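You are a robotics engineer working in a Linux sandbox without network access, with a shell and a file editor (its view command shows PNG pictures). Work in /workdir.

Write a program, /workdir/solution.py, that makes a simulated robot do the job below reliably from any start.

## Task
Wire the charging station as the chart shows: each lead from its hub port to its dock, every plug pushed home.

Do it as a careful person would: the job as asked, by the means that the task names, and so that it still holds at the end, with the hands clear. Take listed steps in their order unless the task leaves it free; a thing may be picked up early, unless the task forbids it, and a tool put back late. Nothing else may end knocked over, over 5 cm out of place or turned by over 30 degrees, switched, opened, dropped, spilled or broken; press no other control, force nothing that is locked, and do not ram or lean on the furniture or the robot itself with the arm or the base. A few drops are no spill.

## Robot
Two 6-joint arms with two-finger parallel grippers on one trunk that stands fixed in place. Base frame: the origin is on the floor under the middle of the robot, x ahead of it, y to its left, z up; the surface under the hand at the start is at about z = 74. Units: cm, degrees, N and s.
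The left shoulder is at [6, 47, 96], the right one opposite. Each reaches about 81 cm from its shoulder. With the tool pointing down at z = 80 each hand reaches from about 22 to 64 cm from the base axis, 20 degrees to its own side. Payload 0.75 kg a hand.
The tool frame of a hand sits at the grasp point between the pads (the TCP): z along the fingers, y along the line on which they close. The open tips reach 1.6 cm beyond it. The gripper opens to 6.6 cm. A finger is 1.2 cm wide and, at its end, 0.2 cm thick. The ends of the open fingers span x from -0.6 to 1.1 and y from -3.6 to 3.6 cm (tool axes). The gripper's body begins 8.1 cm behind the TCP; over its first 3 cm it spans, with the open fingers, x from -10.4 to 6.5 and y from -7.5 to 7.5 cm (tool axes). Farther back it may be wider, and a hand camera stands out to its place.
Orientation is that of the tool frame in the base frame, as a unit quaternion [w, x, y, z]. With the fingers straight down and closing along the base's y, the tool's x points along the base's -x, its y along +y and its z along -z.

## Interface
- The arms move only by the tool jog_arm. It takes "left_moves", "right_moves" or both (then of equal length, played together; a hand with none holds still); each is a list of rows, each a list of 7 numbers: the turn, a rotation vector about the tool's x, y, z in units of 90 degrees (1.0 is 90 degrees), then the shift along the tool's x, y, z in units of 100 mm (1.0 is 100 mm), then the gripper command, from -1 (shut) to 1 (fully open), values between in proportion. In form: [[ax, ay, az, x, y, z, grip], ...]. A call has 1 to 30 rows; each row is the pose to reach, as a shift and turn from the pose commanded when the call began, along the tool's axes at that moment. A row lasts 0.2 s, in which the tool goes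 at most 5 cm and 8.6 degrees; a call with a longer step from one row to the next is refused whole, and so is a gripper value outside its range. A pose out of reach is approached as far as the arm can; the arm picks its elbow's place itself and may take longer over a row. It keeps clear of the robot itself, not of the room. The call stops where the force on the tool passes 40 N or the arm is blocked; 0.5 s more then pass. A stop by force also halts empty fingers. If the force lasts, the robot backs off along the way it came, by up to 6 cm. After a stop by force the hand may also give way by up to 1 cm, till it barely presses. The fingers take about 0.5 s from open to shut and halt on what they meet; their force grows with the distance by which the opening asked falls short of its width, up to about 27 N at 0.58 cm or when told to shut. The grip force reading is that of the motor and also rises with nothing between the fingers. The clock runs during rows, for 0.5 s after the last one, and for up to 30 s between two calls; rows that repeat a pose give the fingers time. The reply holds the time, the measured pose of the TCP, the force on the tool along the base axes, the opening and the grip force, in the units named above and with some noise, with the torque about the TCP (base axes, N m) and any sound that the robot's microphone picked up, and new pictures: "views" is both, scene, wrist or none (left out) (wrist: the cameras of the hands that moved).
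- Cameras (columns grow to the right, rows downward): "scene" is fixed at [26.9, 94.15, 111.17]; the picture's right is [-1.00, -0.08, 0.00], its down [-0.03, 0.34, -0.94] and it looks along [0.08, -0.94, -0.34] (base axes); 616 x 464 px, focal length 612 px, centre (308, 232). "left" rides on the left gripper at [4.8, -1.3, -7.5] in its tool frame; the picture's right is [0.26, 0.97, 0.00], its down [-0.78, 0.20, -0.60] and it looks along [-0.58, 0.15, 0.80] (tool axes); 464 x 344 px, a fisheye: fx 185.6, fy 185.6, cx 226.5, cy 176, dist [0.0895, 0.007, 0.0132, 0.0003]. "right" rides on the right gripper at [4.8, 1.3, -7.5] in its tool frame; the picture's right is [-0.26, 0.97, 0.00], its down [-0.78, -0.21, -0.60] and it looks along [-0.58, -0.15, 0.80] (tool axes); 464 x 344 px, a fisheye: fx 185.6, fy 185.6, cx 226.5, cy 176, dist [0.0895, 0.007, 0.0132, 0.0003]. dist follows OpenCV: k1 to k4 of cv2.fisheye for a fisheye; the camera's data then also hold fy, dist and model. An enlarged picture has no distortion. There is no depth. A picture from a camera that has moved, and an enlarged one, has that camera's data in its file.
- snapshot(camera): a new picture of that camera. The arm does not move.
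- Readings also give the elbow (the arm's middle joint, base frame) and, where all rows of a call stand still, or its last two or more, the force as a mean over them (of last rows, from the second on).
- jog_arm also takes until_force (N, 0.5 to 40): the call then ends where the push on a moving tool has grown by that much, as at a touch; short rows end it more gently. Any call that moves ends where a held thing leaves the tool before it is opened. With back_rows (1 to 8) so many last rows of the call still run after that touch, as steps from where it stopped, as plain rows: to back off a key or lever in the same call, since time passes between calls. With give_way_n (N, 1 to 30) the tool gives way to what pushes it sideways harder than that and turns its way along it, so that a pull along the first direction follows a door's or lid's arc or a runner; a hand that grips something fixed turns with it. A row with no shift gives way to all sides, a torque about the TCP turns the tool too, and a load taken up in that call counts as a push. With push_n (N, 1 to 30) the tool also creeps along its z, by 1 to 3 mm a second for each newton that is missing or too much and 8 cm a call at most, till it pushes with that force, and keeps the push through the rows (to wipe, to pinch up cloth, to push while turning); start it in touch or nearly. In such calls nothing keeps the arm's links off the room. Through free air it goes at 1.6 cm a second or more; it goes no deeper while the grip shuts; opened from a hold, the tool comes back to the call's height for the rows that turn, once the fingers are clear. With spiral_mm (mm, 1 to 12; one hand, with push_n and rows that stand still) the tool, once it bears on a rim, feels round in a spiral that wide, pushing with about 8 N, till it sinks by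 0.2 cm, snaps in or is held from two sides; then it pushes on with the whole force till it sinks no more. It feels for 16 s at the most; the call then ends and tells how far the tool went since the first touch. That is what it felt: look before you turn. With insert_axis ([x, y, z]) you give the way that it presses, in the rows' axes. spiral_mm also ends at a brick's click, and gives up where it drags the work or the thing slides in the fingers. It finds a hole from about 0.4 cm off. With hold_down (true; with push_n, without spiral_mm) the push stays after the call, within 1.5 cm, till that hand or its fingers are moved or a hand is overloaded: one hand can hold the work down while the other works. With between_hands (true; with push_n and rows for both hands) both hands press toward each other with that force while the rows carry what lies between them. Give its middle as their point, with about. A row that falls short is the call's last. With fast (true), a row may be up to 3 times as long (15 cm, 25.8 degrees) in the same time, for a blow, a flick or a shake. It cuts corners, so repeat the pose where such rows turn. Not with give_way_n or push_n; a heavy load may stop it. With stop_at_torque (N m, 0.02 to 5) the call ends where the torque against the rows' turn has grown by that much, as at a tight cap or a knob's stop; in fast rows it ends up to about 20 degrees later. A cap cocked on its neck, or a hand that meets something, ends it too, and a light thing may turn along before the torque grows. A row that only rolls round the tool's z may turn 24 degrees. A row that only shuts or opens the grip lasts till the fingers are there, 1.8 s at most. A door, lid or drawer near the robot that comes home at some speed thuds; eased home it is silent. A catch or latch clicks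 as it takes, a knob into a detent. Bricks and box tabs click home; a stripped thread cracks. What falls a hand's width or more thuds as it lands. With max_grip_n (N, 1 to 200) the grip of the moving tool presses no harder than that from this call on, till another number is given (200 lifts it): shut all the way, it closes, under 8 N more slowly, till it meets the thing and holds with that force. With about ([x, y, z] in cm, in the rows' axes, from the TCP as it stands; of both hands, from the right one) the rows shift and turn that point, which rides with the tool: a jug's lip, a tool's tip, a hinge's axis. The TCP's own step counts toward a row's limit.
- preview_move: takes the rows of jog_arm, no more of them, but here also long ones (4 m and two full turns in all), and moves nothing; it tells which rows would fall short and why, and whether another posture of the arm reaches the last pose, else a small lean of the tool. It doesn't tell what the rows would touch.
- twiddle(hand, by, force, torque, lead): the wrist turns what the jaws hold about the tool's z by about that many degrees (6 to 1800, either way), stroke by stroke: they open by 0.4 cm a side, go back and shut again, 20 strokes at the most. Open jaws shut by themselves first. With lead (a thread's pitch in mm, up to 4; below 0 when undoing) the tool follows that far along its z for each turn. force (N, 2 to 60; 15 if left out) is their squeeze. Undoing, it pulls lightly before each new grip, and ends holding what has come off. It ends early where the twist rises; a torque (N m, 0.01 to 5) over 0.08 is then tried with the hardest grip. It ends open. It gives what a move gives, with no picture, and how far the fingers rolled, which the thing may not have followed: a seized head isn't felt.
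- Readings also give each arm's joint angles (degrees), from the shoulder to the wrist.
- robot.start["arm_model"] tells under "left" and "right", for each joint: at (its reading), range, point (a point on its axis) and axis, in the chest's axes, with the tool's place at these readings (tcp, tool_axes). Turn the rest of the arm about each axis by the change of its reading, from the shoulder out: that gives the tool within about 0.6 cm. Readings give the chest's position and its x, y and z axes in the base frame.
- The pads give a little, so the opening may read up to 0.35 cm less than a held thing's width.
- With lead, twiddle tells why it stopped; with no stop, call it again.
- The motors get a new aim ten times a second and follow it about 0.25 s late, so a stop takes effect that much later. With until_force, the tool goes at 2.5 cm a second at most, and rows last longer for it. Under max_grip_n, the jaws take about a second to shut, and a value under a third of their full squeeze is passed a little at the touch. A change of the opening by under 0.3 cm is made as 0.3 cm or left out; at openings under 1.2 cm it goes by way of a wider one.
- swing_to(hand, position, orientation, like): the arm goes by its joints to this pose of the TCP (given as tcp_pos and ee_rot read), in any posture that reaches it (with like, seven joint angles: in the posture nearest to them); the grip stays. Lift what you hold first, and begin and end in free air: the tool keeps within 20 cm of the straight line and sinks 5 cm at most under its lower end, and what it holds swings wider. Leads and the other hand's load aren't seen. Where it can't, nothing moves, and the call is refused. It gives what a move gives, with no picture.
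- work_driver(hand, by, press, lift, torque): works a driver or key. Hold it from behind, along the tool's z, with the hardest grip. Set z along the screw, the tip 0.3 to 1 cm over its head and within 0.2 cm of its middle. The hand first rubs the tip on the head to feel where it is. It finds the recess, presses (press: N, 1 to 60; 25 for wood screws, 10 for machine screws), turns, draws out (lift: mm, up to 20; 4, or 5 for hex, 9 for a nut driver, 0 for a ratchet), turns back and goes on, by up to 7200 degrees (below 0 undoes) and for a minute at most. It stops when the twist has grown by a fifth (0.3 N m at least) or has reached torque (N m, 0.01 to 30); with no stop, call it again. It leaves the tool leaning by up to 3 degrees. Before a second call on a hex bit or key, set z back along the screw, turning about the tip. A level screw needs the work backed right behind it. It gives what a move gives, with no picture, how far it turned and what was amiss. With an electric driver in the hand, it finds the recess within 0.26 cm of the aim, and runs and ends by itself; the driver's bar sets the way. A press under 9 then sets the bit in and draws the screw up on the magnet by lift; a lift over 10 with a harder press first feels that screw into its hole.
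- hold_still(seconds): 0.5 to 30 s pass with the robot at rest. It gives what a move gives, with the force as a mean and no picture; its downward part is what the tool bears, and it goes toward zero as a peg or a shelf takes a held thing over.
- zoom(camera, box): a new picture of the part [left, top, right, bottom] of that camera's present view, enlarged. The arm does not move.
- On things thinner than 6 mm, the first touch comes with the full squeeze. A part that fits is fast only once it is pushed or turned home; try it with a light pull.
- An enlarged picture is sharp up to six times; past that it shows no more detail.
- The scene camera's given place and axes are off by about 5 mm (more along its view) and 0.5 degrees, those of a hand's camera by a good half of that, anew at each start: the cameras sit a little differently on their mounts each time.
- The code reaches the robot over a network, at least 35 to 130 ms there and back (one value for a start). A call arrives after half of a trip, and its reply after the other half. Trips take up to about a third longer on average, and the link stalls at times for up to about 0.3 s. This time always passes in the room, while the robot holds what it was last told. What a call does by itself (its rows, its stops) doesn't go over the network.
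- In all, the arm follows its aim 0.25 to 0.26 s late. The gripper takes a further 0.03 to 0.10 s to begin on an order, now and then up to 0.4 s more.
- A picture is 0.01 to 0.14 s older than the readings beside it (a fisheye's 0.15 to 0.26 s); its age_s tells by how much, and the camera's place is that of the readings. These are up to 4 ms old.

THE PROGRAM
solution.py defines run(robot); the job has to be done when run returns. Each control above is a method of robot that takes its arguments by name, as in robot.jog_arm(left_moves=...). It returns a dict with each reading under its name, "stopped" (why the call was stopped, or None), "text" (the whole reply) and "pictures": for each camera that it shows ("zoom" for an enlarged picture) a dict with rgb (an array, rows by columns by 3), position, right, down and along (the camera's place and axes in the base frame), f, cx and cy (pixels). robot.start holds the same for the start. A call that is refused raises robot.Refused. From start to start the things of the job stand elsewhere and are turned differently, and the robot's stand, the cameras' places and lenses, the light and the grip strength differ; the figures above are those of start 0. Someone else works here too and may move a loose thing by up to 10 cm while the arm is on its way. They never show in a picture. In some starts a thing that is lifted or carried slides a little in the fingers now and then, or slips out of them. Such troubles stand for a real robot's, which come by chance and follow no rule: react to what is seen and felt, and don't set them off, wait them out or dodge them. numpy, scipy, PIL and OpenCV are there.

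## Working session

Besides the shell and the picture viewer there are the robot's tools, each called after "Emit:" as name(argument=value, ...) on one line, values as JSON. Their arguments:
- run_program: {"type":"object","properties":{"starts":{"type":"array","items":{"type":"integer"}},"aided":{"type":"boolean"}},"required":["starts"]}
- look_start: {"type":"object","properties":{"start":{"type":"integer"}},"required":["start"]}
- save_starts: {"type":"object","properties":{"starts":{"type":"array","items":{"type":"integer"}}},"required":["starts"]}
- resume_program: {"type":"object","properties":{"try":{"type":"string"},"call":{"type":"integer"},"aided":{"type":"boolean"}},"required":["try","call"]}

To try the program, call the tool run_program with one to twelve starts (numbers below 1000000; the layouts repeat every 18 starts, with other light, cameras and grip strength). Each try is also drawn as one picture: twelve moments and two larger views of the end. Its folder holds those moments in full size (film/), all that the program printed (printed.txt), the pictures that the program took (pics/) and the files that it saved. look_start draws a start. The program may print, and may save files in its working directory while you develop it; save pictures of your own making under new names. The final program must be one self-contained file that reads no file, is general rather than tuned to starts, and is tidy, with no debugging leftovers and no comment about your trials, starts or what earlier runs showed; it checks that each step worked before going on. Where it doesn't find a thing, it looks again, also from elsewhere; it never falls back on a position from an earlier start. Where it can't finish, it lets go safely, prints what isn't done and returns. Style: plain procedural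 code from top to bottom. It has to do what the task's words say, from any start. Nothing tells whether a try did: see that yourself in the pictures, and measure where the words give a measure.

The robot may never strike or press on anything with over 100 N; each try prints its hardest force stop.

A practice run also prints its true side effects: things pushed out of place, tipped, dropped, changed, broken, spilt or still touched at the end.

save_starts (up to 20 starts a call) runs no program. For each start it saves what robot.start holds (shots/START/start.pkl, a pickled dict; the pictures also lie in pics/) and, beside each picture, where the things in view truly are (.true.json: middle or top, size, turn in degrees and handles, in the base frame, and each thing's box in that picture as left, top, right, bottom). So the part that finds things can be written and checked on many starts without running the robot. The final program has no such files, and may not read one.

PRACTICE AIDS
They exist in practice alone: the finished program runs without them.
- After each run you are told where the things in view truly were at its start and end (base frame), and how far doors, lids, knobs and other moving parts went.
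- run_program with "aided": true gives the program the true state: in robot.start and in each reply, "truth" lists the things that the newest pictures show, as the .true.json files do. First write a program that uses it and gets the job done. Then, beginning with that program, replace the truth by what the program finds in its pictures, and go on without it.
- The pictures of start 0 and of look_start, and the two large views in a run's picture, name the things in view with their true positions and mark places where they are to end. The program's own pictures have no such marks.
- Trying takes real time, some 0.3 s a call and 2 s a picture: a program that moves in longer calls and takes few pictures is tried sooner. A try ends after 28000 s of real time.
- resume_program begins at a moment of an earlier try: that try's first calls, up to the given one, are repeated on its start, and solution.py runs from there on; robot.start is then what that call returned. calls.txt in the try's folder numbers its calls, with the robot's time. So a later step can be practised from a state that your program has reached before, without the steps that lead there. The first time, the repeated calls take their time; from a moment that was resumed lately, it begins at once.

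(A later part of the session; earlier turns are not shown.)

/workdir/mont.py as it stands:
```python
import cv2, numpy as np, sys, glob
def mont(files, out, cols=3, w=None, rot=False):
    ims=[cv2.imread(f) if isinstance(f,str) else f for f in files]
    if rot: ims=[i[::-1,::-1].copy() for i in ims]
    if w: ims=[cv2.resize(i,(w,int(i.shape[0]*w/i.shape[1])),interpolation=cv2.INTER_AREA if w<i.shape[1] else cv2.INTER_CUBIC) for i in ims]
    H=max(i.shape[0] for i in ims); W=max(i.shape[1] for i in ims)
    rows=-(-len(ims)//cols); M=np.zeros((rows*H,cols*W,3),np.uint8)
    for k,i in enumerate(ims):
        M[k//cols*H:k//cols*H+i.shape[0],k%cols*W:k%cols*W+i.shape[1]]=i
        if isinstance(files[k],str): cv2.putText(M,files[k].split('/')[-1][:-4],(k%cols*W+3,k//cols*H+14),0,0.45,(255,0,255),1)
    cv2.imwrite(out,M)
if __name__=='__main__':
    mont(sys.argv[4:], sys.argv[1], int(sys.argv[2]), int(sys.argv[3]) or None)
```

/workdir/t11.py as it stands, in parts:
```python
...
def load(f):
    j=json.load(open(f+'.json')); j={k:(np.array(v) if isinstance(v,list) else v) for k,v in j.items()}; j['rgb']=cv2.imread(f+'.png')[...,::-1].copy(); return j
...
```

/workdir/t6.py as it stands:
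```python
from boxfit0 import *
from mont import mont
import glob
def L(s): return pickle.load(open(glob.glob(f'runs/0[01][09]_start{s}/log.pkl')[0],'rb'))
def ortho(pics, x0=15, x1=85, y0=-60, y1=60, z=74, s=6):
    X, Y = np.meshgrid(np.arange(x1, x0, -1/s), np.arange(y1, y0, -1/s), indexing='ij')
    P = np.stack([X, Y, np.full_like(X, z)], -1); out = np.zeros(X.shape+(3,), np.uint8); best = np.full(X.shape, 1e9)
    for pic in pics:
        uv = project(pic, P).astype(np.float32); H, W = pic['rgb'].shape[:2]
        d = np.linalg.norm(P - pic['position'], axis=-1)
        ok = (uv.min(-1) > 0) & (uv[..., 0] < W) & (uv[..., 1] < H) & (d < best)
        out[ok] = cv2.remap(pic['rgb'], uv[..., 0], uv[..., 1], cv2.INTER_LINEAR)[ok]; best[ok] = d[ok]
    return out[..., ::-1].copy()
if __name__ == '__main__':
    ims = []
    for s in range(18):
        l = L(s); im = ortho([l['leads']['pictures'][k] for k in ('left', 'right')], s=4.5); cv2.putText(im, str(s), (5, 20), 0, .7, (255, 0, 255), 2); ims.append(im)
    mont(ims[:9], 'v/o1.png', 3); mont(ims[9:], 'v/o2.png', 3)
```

```bash
cd /workdir
cat > t13.py <<'E'
from kin0 import *
from t6 import L
from mont import mont
np.set_printoptions(linewidth=200,suppress=True,precision=3)
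for s in (0,4):
    log=pickle.load(open(f'runs/011_start{s}/log.pkl','rb'))
    D=[];C=[]
    for c,m,j,F,M,t in log:
        q=np.array(j)[[0,1,3,4,5,6]]*[-1,1,1,-1,1,-1]; D.append(m-q); C.append(q-c)
    D=np.array(D); print(D.mean(0),D.std(0)); print(np.array(C)[[2,3,4,5,6,7,8,18,19,20,21,22,23,24,33,34,35,36,37,38,39,40,41,42]])
for s in range(18):
    st=pickle.load(open(f'shots/{s}/start.pkl','rb')); print(st['chest position'], st['arm_model']['left']['point'][1], st['pictures']['left']['f'], end='; ')
mont([L(s)['chartz']['pictures']['zoom']['rgb'][::-1,::-1,::-1].copy() for s in range(18)],'v/a.png',6,270)
E
python3 t13.py
```

```text
[-0.023 -0.133  0.141  0.053 -0.01  -0.105] [0.039 0.046 0.074 0.077 0.093 0.095]
[[-0.184  0.158  0.066  0.514  0.102 -0.527]
 [-0.109  0.008  0.216  0.339 -0.173 -0.202]
 [-0.134  0.058  0.166  0.264  0.052 -0.377]
 [ 0.141  0.008  0.116  0.089 -0.123  0.148]
 [ 0.016  0.158 -0.134  0.214  0.202 -0.127]
 [-0.109  0.108 -0.084  0.339  0.227 -0.502]
 [-0.034 -0.042  0.066  0.264  0.052 -0.177]
 [ 0.291  1.608 -0.484  0.639  0.327  0.298]
 [ 0.316  1.758 -0.734  0.614  0.602  0.473]
 [ 0.441  1.508 -0.284  0.689 -0.023  0.348]
 [ 0.266  1.658 -0.434  0.864  0.352 -0.177]
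 [ 0.291  1.608 -0.384  1.039  0.427 -0.002]
 [ 0.216  1.558 -0.334  1.114  0.402 -0.127]
 [ 0.241  1.508 -0.284  1.089  0.277 -0.252]
 [-0.109  0.108 -0.184  0.239  0.427 -0.102]
 [-0.034 -0.042 -0.134  0.064  0.252  0.223]
 [-0.059  0.108 -0.184  0.089  0.277  0.048]
 [-0.184 -0.142  0.066  0.314  0.302 -0.227]
 [-0.109  0.008  0.116  0.339  0.327 -0.102]
 [-0.134  0.058  0.066  0.364  0.352 -0.277]
 [ 0.041  0.008  0.016  0.289  0.177  0.248]
 [ 0.016 -0.042  0.066  0.314  0.202 -0.127]
 [-0.109 -0.092  0.116  0.339  0.327 -0.302]
 [-0.034 -0.042  0.266  0.264 -0.048 -0.177]]
[-0.011 -0.127  0.138  0.059 -0.017 -0.097] [0.033 0.038 0.06  0.067 0.07  0.076]
[[-0.184  0.058 -0.434  0.314  0.402 -0.127]
 [-0.109 -0.092 -0.284 -0.061  0.227 -0.002]
 [-0.134  0.058 -0.234  0.164  0.552  0.023]
 [ 0.041 -0.192 -0.084 -0.011  0.177 -0.252]
 [ 0.016 -0.242  0.166  0.214  0.002  0.173]
 [-0.109 -0.092  0.316  0.439 -0.073 -0.202]
 [-0.034 -0.042 -0.034  0.164  0.352  0.223]
 [ 0.191  1.708 -0.684  0.639  0.627  0.098]
 [ 0.216  1.658 -0.834  0.214  0.702  0.473]
 [ 0.041  1.708 -0.684  0.589  0.577 -0.052]
 [ 0.166  1.458 -0.234  0.664  0.152 -0.277]
 [ 0.191  1.608 -0.484  0.839  0.427 -0.102]
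 [ 0.316  1.858 -0.734  0.314  0.702  0.273]
 [ 0.241  1.608 -0.684  0.689  0.277 -0.052]
 [-0.109 -0.092 -0.084  0.239  0.527 -0.302]
 [-0.134 -0.142  0.066  0.364  0.152 -0.177]
 [-0.159 -0.092  0.316  0.689 -0.023 -0.552]
 [-0.084 -0.042 -0.034  0.414  0.502 -0.227]
 [-0.109 -0.092  0.216  0.239  0.027 -0.402]
 [-0.134  0.058  0.066  0.364  0.152 -0.477]
 [-0.059 -0.192  0.216  0.589 -0.223 -0.552]
 [ 0.016 -0.042  0.066  0.214  0.102 -0.327]
 [-0.009 -0.192  0.316  0.339 -0.273 -0.402]
 [ 0.066 -0.042 -0.034 -0.036  0.252  0.023]]
[-0.01, 0.0, 96.01] [6.0, 47.0, 0.0] 185.6; [0.01, -0.0, 96.0] [6.0, 47.0, 0.0] 185.6; [0.0, 0.01, 96.01] [6.0, 47.0, 0.0] 185.6; [-0.01, -0.01, 96.01] [6.0, 47.0, 0.0] 185.6; [0.01, 0.01, 95.98] [6.0, 47.0, 0.0] 185.6; [-0.01, 0.01, 96.0] [6.0, 47.0, 0.0] 185.6; [-0.02, -0.0, 96.0] [6.0, 47.0, 0.0] 185.6; [-0.01, 0.0, 96.0] [6.0, 47.0, 0.0] 185.6; [-0.0, -0.0, 95.99] [6.0, 47.0, 0.0] 185.6; [0.01, 0.01, 96.01] [6.0, 47.0, 0.0] 185.6; [0.0, 0.01, 95.99] [6.0, 47.0, 0.0] 185.6; [-0.0, -0.01, 95.99] [6.0, 47.0, 0.0] 185.6; [0.0, -0.0, 96.01] [6.0, 47.0, 0.0] 185.6; [0.01, 0.01, 96.0] [6.0, 47.0, 0.0] 185.6; [-0.01, 0.01, 96.0] [6.0, 47.0, 0.0] 185.6; [-0.01, -0.0, 95.98] [6.0, 47.0, 0.0] 185.6; [-0.0, -0.0, 96.02] [6.0, 47.0, 0.0] 185.6; [-0.01, -0.03, 96.0] [6.0, 47.0, 0.0] 185.6; 
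```

View /workdir/v/a.png

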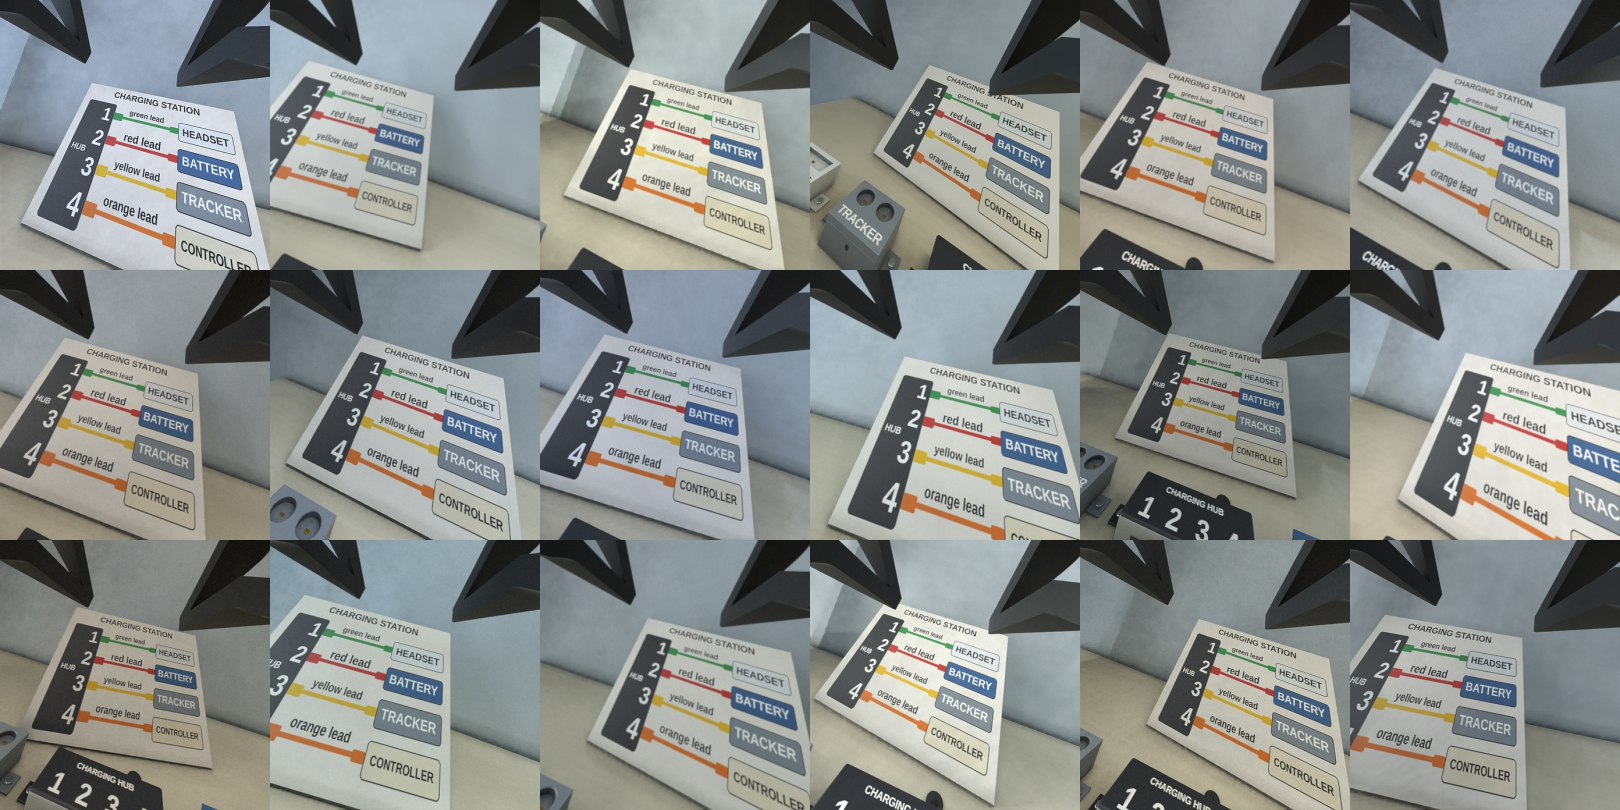

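```bash
cd /workdir && ls && wc -l *.py
```

```text
boxfit0.py
dev1.py
e.py
e1.py
e10.py
e11.py
e12.py
e2.py
e3.py
e4.py
e5.py
e6.py
e7.py
e8.py
e9.py
fits007.pkl
fits007b.pkl
kin0.py
lib0.py
mk0.sh
mk1.sh
mont.py
pics
plugfit0.py
runs
shots
solution.py
st14.py
st16.py
start0
t1.py
t10.py
t11.py
t12.py
t13.py
t2.py
t3.py
t4.py
t5.py
t6.py
t7.py
t8.py
t9.py
v
  125 boxfit0.py
   91 dev1.py
   32 e.py
   22 e1.py
   15 e10.py
   15 e11.py
   30 e12.py
   36 e2.py
   26 e3.py
   16 e4.py
   13 e5.py
    5 e6.py
   16 e7.py
   13 e8.py
   18 e9.py
   40 kin0.py
   62 lib0.py
   13 mont.py
   75 plugfit0.py
  422 solution.py
    8 st14.py
    2 st16.py
   33 t1.py
   18 t10.py
    8 t11.py
   17 t12.py
   13 t13.py
   29 t2.py
   35 t3.py
   34 t4.py
   17 t5.py
   18 t6.py
    7 t7.py
    9 t8.py
   13 t9.py
 1346 total
```

```bash
cd /workdir && cat lib0.py kin0.py plugfit0.py
```

```text
import numpy as np, cv2, pickle
from scipy.spatial.transform import Rotation as Rot

def quat_R(q):
    return Rot.from_quat([q[1], q[2], q[3], q[0]]).as_matrix()
def R_quat(R):
    q = Rot.from_matrix(R).as_quat(); return [q[3], q[0], q[1], q[2]]
DOWN = np.array([[-1., 0, 0], [0, 1, 0], [0, 0, -1]])
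def tool_R(yaw=0, pitch=0, roll=0):
    # pitch>0: fingers point forward
    return (Rot.from_euler('z', yaw, degrees=True) * Rot.from_euler('y', -pitch, degrees=True) * Rot.from_euler('x', roll, degrees=True)).as_matrix() @ DOWN

class Arm:
    def __init__(s, robot, side):
        s.robot = robot; s.side = side
        s.last = robot.start
        s.p = np.array(robot.start[side + '_tcp_pos']); s.R = quat_R(robot.start[side + '_ee_rot']); s.g = 1.0
    def rows(s, p, R, g, step=4.0, astep=7.5, hold=0):
        d = s.R.T @ (np.array(p) - s.p); rv = Rot.from_matrix(s.R.T @ R).as_rotvec(degrees=True)
        n = int(max(1, np.ceil(np.linalg.norm(d) / step), np.ceil(np.linalg.norm(rv) / astep)))
        return [list(rv * min(1,k / n) / 90) + list(d * min(1,k / n) / 10) + [g] for k in range(1, n + 1 + hold)]
    def go(s, p=None, R=None, g=None, step=4.0, astep=7.5, hold=0, **kw):
        p = s.p if p is None else np.array(p, float); R = s.R if R is None else R; g = s.g if g is None else g
        r = s.robot.jog_arm(**{s.side + '_moves': s.rows(p, R, g, step, astep, hold)}, **kw)
        s.p, s.R, s.g, s.last = p, R, g, r
        if 'now the measured' in r['text'] or r['stopped']: s.p, s.R = s.pos(), s.rot()
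        return r
    def pos(s): return np.array(s.last[s.side + '_tcp_pos'])
    def rot(s): return quat_R(s.last[s.side + '_ee_rot'])
    def show(s, tag=''):
        r = s.last; h = s.side
        print(tag, 't', r['t'], 'cmd', s.p.round(2), 'err', (s.pos() - s.p).round(2), 'rerr', Rot.from_matrix(s.rot() @ s.R.T).as_rotvec(degrees=True).round(1), 'F', r[h + '_contact_force'], 'M', r[h+'_moment'], 'gap', r[h + '_finger_gap'], r[h + '_gripper_force'], r['stopped'])
        tail = r['text'].split('chest axes')[1].split('\n')[1:]
        if tail: print('   >>', tail)

def cam_R(pic):
    M = np.column_stack([pic['right'], pic['down'], pic['along']]).astype(float)
    U, _, Vt = np.linalg.svd(M); return U @ Vt
def project_cam(pic, X):
    X = np.asarray(X, float)
    if pic.get('model') == 'fisheye':
        r = np.hypot(X[..., 0], X[..., 1]) + 1e-9; th = np.arctan2(r, X[..., 2]); k = pic['dist']; t2 = th * th
        s = th * (1 + t2 * (k[0] + t2 * (k[1] + t2 * (k[2] + t2 * k[3])))) / r
    else:
        s = 1 / X[..., 2]
    return np.stack([pic['cx'] + pic['f'] * s * X[..., 0], pic['cy'] + pic['f'] * s * X[..., 1]], -1)
def project(pic, P):
    return project_cam(pic, (np.asarray(P, float) - pic['position']) @ cam_R(pic))
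def rays_cam(pic, uv):
    uv = np.asarray(uv, float); x = (uv[..., 0] - pic['cx']) / pic['f']; y = (uv[..., 1] - pic['cy']) / pic['f']
    if pic.get('model') == 'fisheye':
        rd = np.hypot(x, y) + 1e-9; k = pic['dist']; T = np.linspace(0, 1.6, 800); t2 = T * T
        th = np.interp(rd, T * (1 + t2 * (k[0] + t2 * (k[1] + t2 * (k[2] + t2 * k[3])))), T)
        return np.stack([np.sin(th) * x / rd, np.sin(th) * y / rd, np.cos(th)], -1)
    d = np.stack([x, y, np.ones_like(x)], -1); return d / np.linalg.norm(d, axis=-1, keepdims=True)
def rays(pic, uv): return rays_cam(pic, uv) @ cam_R(pic).T
def on_plane(pic, uv, z):
    d = rays(pic, uv); p = np.asarray(pic['position'], float); return p + d * ((z - p[2]) / d[..., 2:3])
def zoom_at(robot, side, P, size, last):
    pic = last['pictures'][side]; u, v = project(pic, P)
    u = np.clip(u, size / 2, 464 - size / 2); v = np.clip(v, size / 2, 344 - size / 2)
    return robot.zoom(camera=side, box=[float(u - size / 2), float(v - size / 2), float(u + size / 2), float(v + size / 2)])
from lib0 import *
UPPER, FORE, HAND, CRANK = 30.594, 30.0, 20.0, 11.31
def ik(side, p, R):
    S = np.array([6., 47 if side == 'left' else -47, 96.])
    w = p - HAND * R[:, 2] - S; d = np.linalg.norm(w)
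    az = np.arctan2(w[1], w[0])
    c = (d * d - UPPER ** 2 - FORE ** 2) / (2 * UPPER * FORE)
    if c > 1: return None
    bend = np.arccos(c)
    up = np.arctan2(np.hypot(w[0], w[1]), w[2]) - np.arctan2(FORE * np.sin(bend), UPPER + FORE * np.cos(bend))
    F = Rot.from_euler('ZY', [az, up + bend]).as_matrix()
    a = Rot.from_matrix(F.T @ R).as_euler('ZYZ', degrees=True)
    return np.array([np.degrees(az), np.degrees(up) - CRANK, np.degrees(bend) + CRANK, a[0], a[1], a[2]])
def fk(side, q):
    S = np.array([6., 47 if side == 'left' else -47, 96.])
    E = S + Rot.from_euler('ZY', [q[0], q[1] + CRANK], degrees=True).apply([0, 0, UPPER])
    F = Rot.from_euler('ZY', [q[0], q[1] + q[2]], degrees=True)
    R = (F * Rot.from_euler('ZYZ', q[3:], degrees=True)).as_matrix()
    return E + F.apply([0, 0, FORE]) + HAND * R[:, 2], R
def margin(side, p, R):
    q = ik(side, np.asarray(p, float), R)
    if q is None: return -99
    return min(70 - q[1], (q[2] - 20) / 2, (q[4] - 8) / 2, (120 - abs(q[3])) / 3, (172 - abs(q[5])) / 2, 175 - q[2])
def swing(arm, p, R, g=None, hold=2, **kw):
    p = np.asarray(p, float); g = arm.g if g is None else g
    q0 = ik(arm.side, arm.p, arm.R); q1 = ik(arm.side, p, R)
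    for n in range(1, 29):
        P = [fk(arm.side, q0 + (q1 - q0) * k / n) for k in range(n + 1)]
        if all(np.linalg.norm(a[0] - b[0]) < 4.5 and Rot.from_matrix(a[1].T @ b[1]).magnitude() < 0.135 for a, b in zip(P, P[1:])): break
    P = P[1:] + P[-1:] * hold
    rows = [list(Rot.from_matrix(arm.R.T @ b).as_rotvec(degrees=True) / 90) + list(arm.R.T @ (a - arm.p) / 10) + [g] for a, b in P]
    r = arm.robot.jog_arm(**{arm.side + '_moves': rows}, **kw)
    arm.p, arm.R, arm.g, arm.last = p, R, g, r
    if 'now the measured' in r['text'] or r['stopped']: arm.p, arm.R = arm.pos(), arm.rot()
    return r
def jac(side, q):
    p, R = fk(side, q); J = np.zeros((6, 6))
    for i in range(6):
        p2, R2 = fk(side, q + np.eye(6)[i] * .01); J[:3, i] = (p2 - p) / .01; J[3:, i] = Rot.from_matrix(R2 @ R.T).as_rotvec(degrees=True) / .01
    return J
from lib0 import *
from scipy.optimize import least_squares
from scipy.ndimage import map_coordinates, gaussian_filter
HUES = dict(red=356., orange=22., yellow=48., green=142.)
def balanced(pic):
    im = pic['rgb'].astype(np.float32)
    px = im[::4, ::4].reshape(-1, 3); mx = px.max(1); mn = px.min(1)
    ok = (mx > 70) & (mx < 250) & (mx - mn < 0.3 * mx)
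    m = np.median(px[ok] / px[ok].mean(1, keepdims=True), 0) if ok.sum() > 100 else np.ones(3)
    return im / m.astype(np.float32)
def colour_mask(im, colour):
    hsv = cv2.cvtColor(cv2.GaussianBlur(im, (0, 0), 0.8) / 255, cv2.COLOR_RGB2HSV)
    d = {c: np.abs((hsv[..., 0] - h + 180) % 360 - 180) for c, h in HUES.items()}
    best = np.min(list(d.values()), 0)
    m = (d[colour] <= best) & (best < 35) & (hsv[..., 1] > 0.33) & (hsv[..., 2] > 0.12)
    ch = hsv[..., 1] * hsv[..., 2]
    return m & (ch > 0.42 * np.percentile(ch[m], 75)) if m.any() else m
AX = dict(red=(1, -.7, -.3), orange=(1, -.3, -.7), yellow=(.6, .4, -1), green=(-.8, 1, -.2))
def outline(pic, colour):
    im = balanced(pic); m = colour_mask(im, colour).astype(np.uint8)
    m = cv2.morphologyEx(m, cv2.MORPH_CLOSE, np.ones((3, 3), np.uint8))
    c = gaussian_filter(im @ np.array(AX[colour], np.float32), 0.7)
    g = gaussian_filter(m.astype(np.float32), 2.0); gy, gx = np.gradient(g)
    cs = [k[:, 0] for k in cv2.findContours(m, cv2.RETR_LIST, cv2.CHAIN_APPROX_NONE)[0] if len(k) > 40]
    P = np.vstack(cs)[::2]; H, W = m.shape
    P = P[(P.min(1) > 5) & (P[:, 0] < W - 6) & (P[:, 1] < H - 6)]
    N = -np.stack([gx[P[:, 1], P[:, 0]], gy[P[:, 1], P[:, 0]]], 1); N /= np.linalg.norm(N, axis=1, keepdims=True) + 1e-9
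    s = np.arange(-4, 4.01, 0.25); Q = P[:, None] + s[None, :, None] * N[:, None]
    v = map_coordinates(c, [Q[..., 1], Q[..., 0]], order=1); d = np.maximum(-(v[:, 4:] - v[:, :-4]), 0); sm = s[2:-2]
    w = np.maximum(d - 0.6 * d.max(1, keepdims=True), 0) + 1e-9
    off = (w * sm).sum(1) / w.sum(1)
    out = map_coordinates(im.mean(2), [Q[:, -1, 1], Q[:, -1, 0]], order=1)
    return P + off[:, None] * N, N, out
EDG = [(i, i ^ b) for i in range(8) for b in (1, 2, 4) if i < i ^ b]
def seg_dist(o, D, A, B):
    # distances of rays (o, D[n]) to segments A[m]-B[m]
    a = A - o; e = B - A
    ad = D @ a.T; ed = D @ e.T
    ee = (e * e).sum(1) - ed * ed; ae = (a * e).sum(1) - ad * ed; aa = (a * a).sum(1) - ad * ad
    t = np.clip(-ae / (ee + 1e-12), 0, 1)
    return np.sqrt(np.maximum(aa + 2 * t * ae + t * t * ee, 0)), t
def plug_dist(o, D, dims):
    Lb, w, h, r, Lr, r0, r1 = dims
    lo = np.array([-Lb + r, -w / 2 + r, -h / 2 + r]); hi = np.array([-r, w / 2 - r, h / 2 - r])
    C = np.array([[hi[k] if i >> k & 1 else lo[k] for k in range(3)] for i in range(8)])
    d, _ = seg_dist(o, D, C[[e[0] for e in EDG]], C[[e[1] for e in EDG]]); d = d.min(1)
    t0 = (lo - o) / D; t1 = (hi - o) / D
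    inside = np.minimum(t0, t1).max(1) < np.maximum(t0, t1).min(1)
    body = np.where(inside, -d, d) - r
    dc, t = seg_dist(o, D, np.array([[-Lb, 0, 0.]]), np.array([[-Lb - Lr, 0, 0.]]))
    cone = dc[:, 0] - (r0 + (r1 - r0) * t[:, 0])
    return body, cone, t[:, 0]
DIMS = dict(wide=[2.8, 1.7, 1.0, .2, 1.0, .38, .27], barrel=[2.9, 1.2, 1.2, .21, 1.0, .38, .27], slim=[2.8, 1.3, .9, .2, 1.0, .38, .27])
def fit_plug(pic, colour, kind, p0, R0, prior=(.3, .3, .01), scales=(0.2, 0.05, 0.015), vis=None):
    P, N, out = outline(pic, colour)
    if 'fing' in pic: P = P[pic['fing'][P[:, 1].astype(int).clip(0, 463), P[:, 0].astype(int).clip(0, 463)] == 0]
    D = rays(pic, P)
    def res(x, full=False):
        R = R0 @ Rot.from_rotvec(x[:3]).as_matrix(); p = p0 + x[3:]
        b, c, t = plug_dist((pic['position'] - p) @ R, D @ R, DIMS[kind])
        r = np.where((t > 0.93) & (c < b), 0, np.minimum(b, c))
        return (r, p, R) if full else np.r_[r, x[:3] * prior, x[3:] * .001]
    x = np.zeros(6)
    for sc in scales: x = least_squares(res, x, loss='cauchy', f_scale=sc).x
    r, p, R = res(x, True)
    if vis:
        im = pic['rgb'][..., ::-1].copy()
        for q, e in zip(P, r): cv2.circle(im, tuple(int(round(a)) for a in q), 1, (0, 0, 0) if e == 0 else (255, 0, 0) if abs(e) < 0.015 else (0, 0, 255), -1)
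        cv2.imwrite(vis, im)
    return p, R, np.sum((np.abs(r) < 0.015) & (r != 0))
def init_plug(pic, col, kind, yaw):
    m = cv2.distanceTransform(colour_mask(balanced(pic), col).astype(np.uint8), cv2.DIST_L2, 3); v, u = np.argwhere(m > 0.8 * m.max()).mean(0)
    R0 = Rot.from_euler('z', yaw, degrees=True).as_matrix()
    return on_plane(pic, [u, v], 74.5) + R0[:, 0] * DIMS[kind][0] / 2, R0
def eul(R): return Rot.from_matrix(R).as_euler('ZYX', degrees=True).round(1)
```

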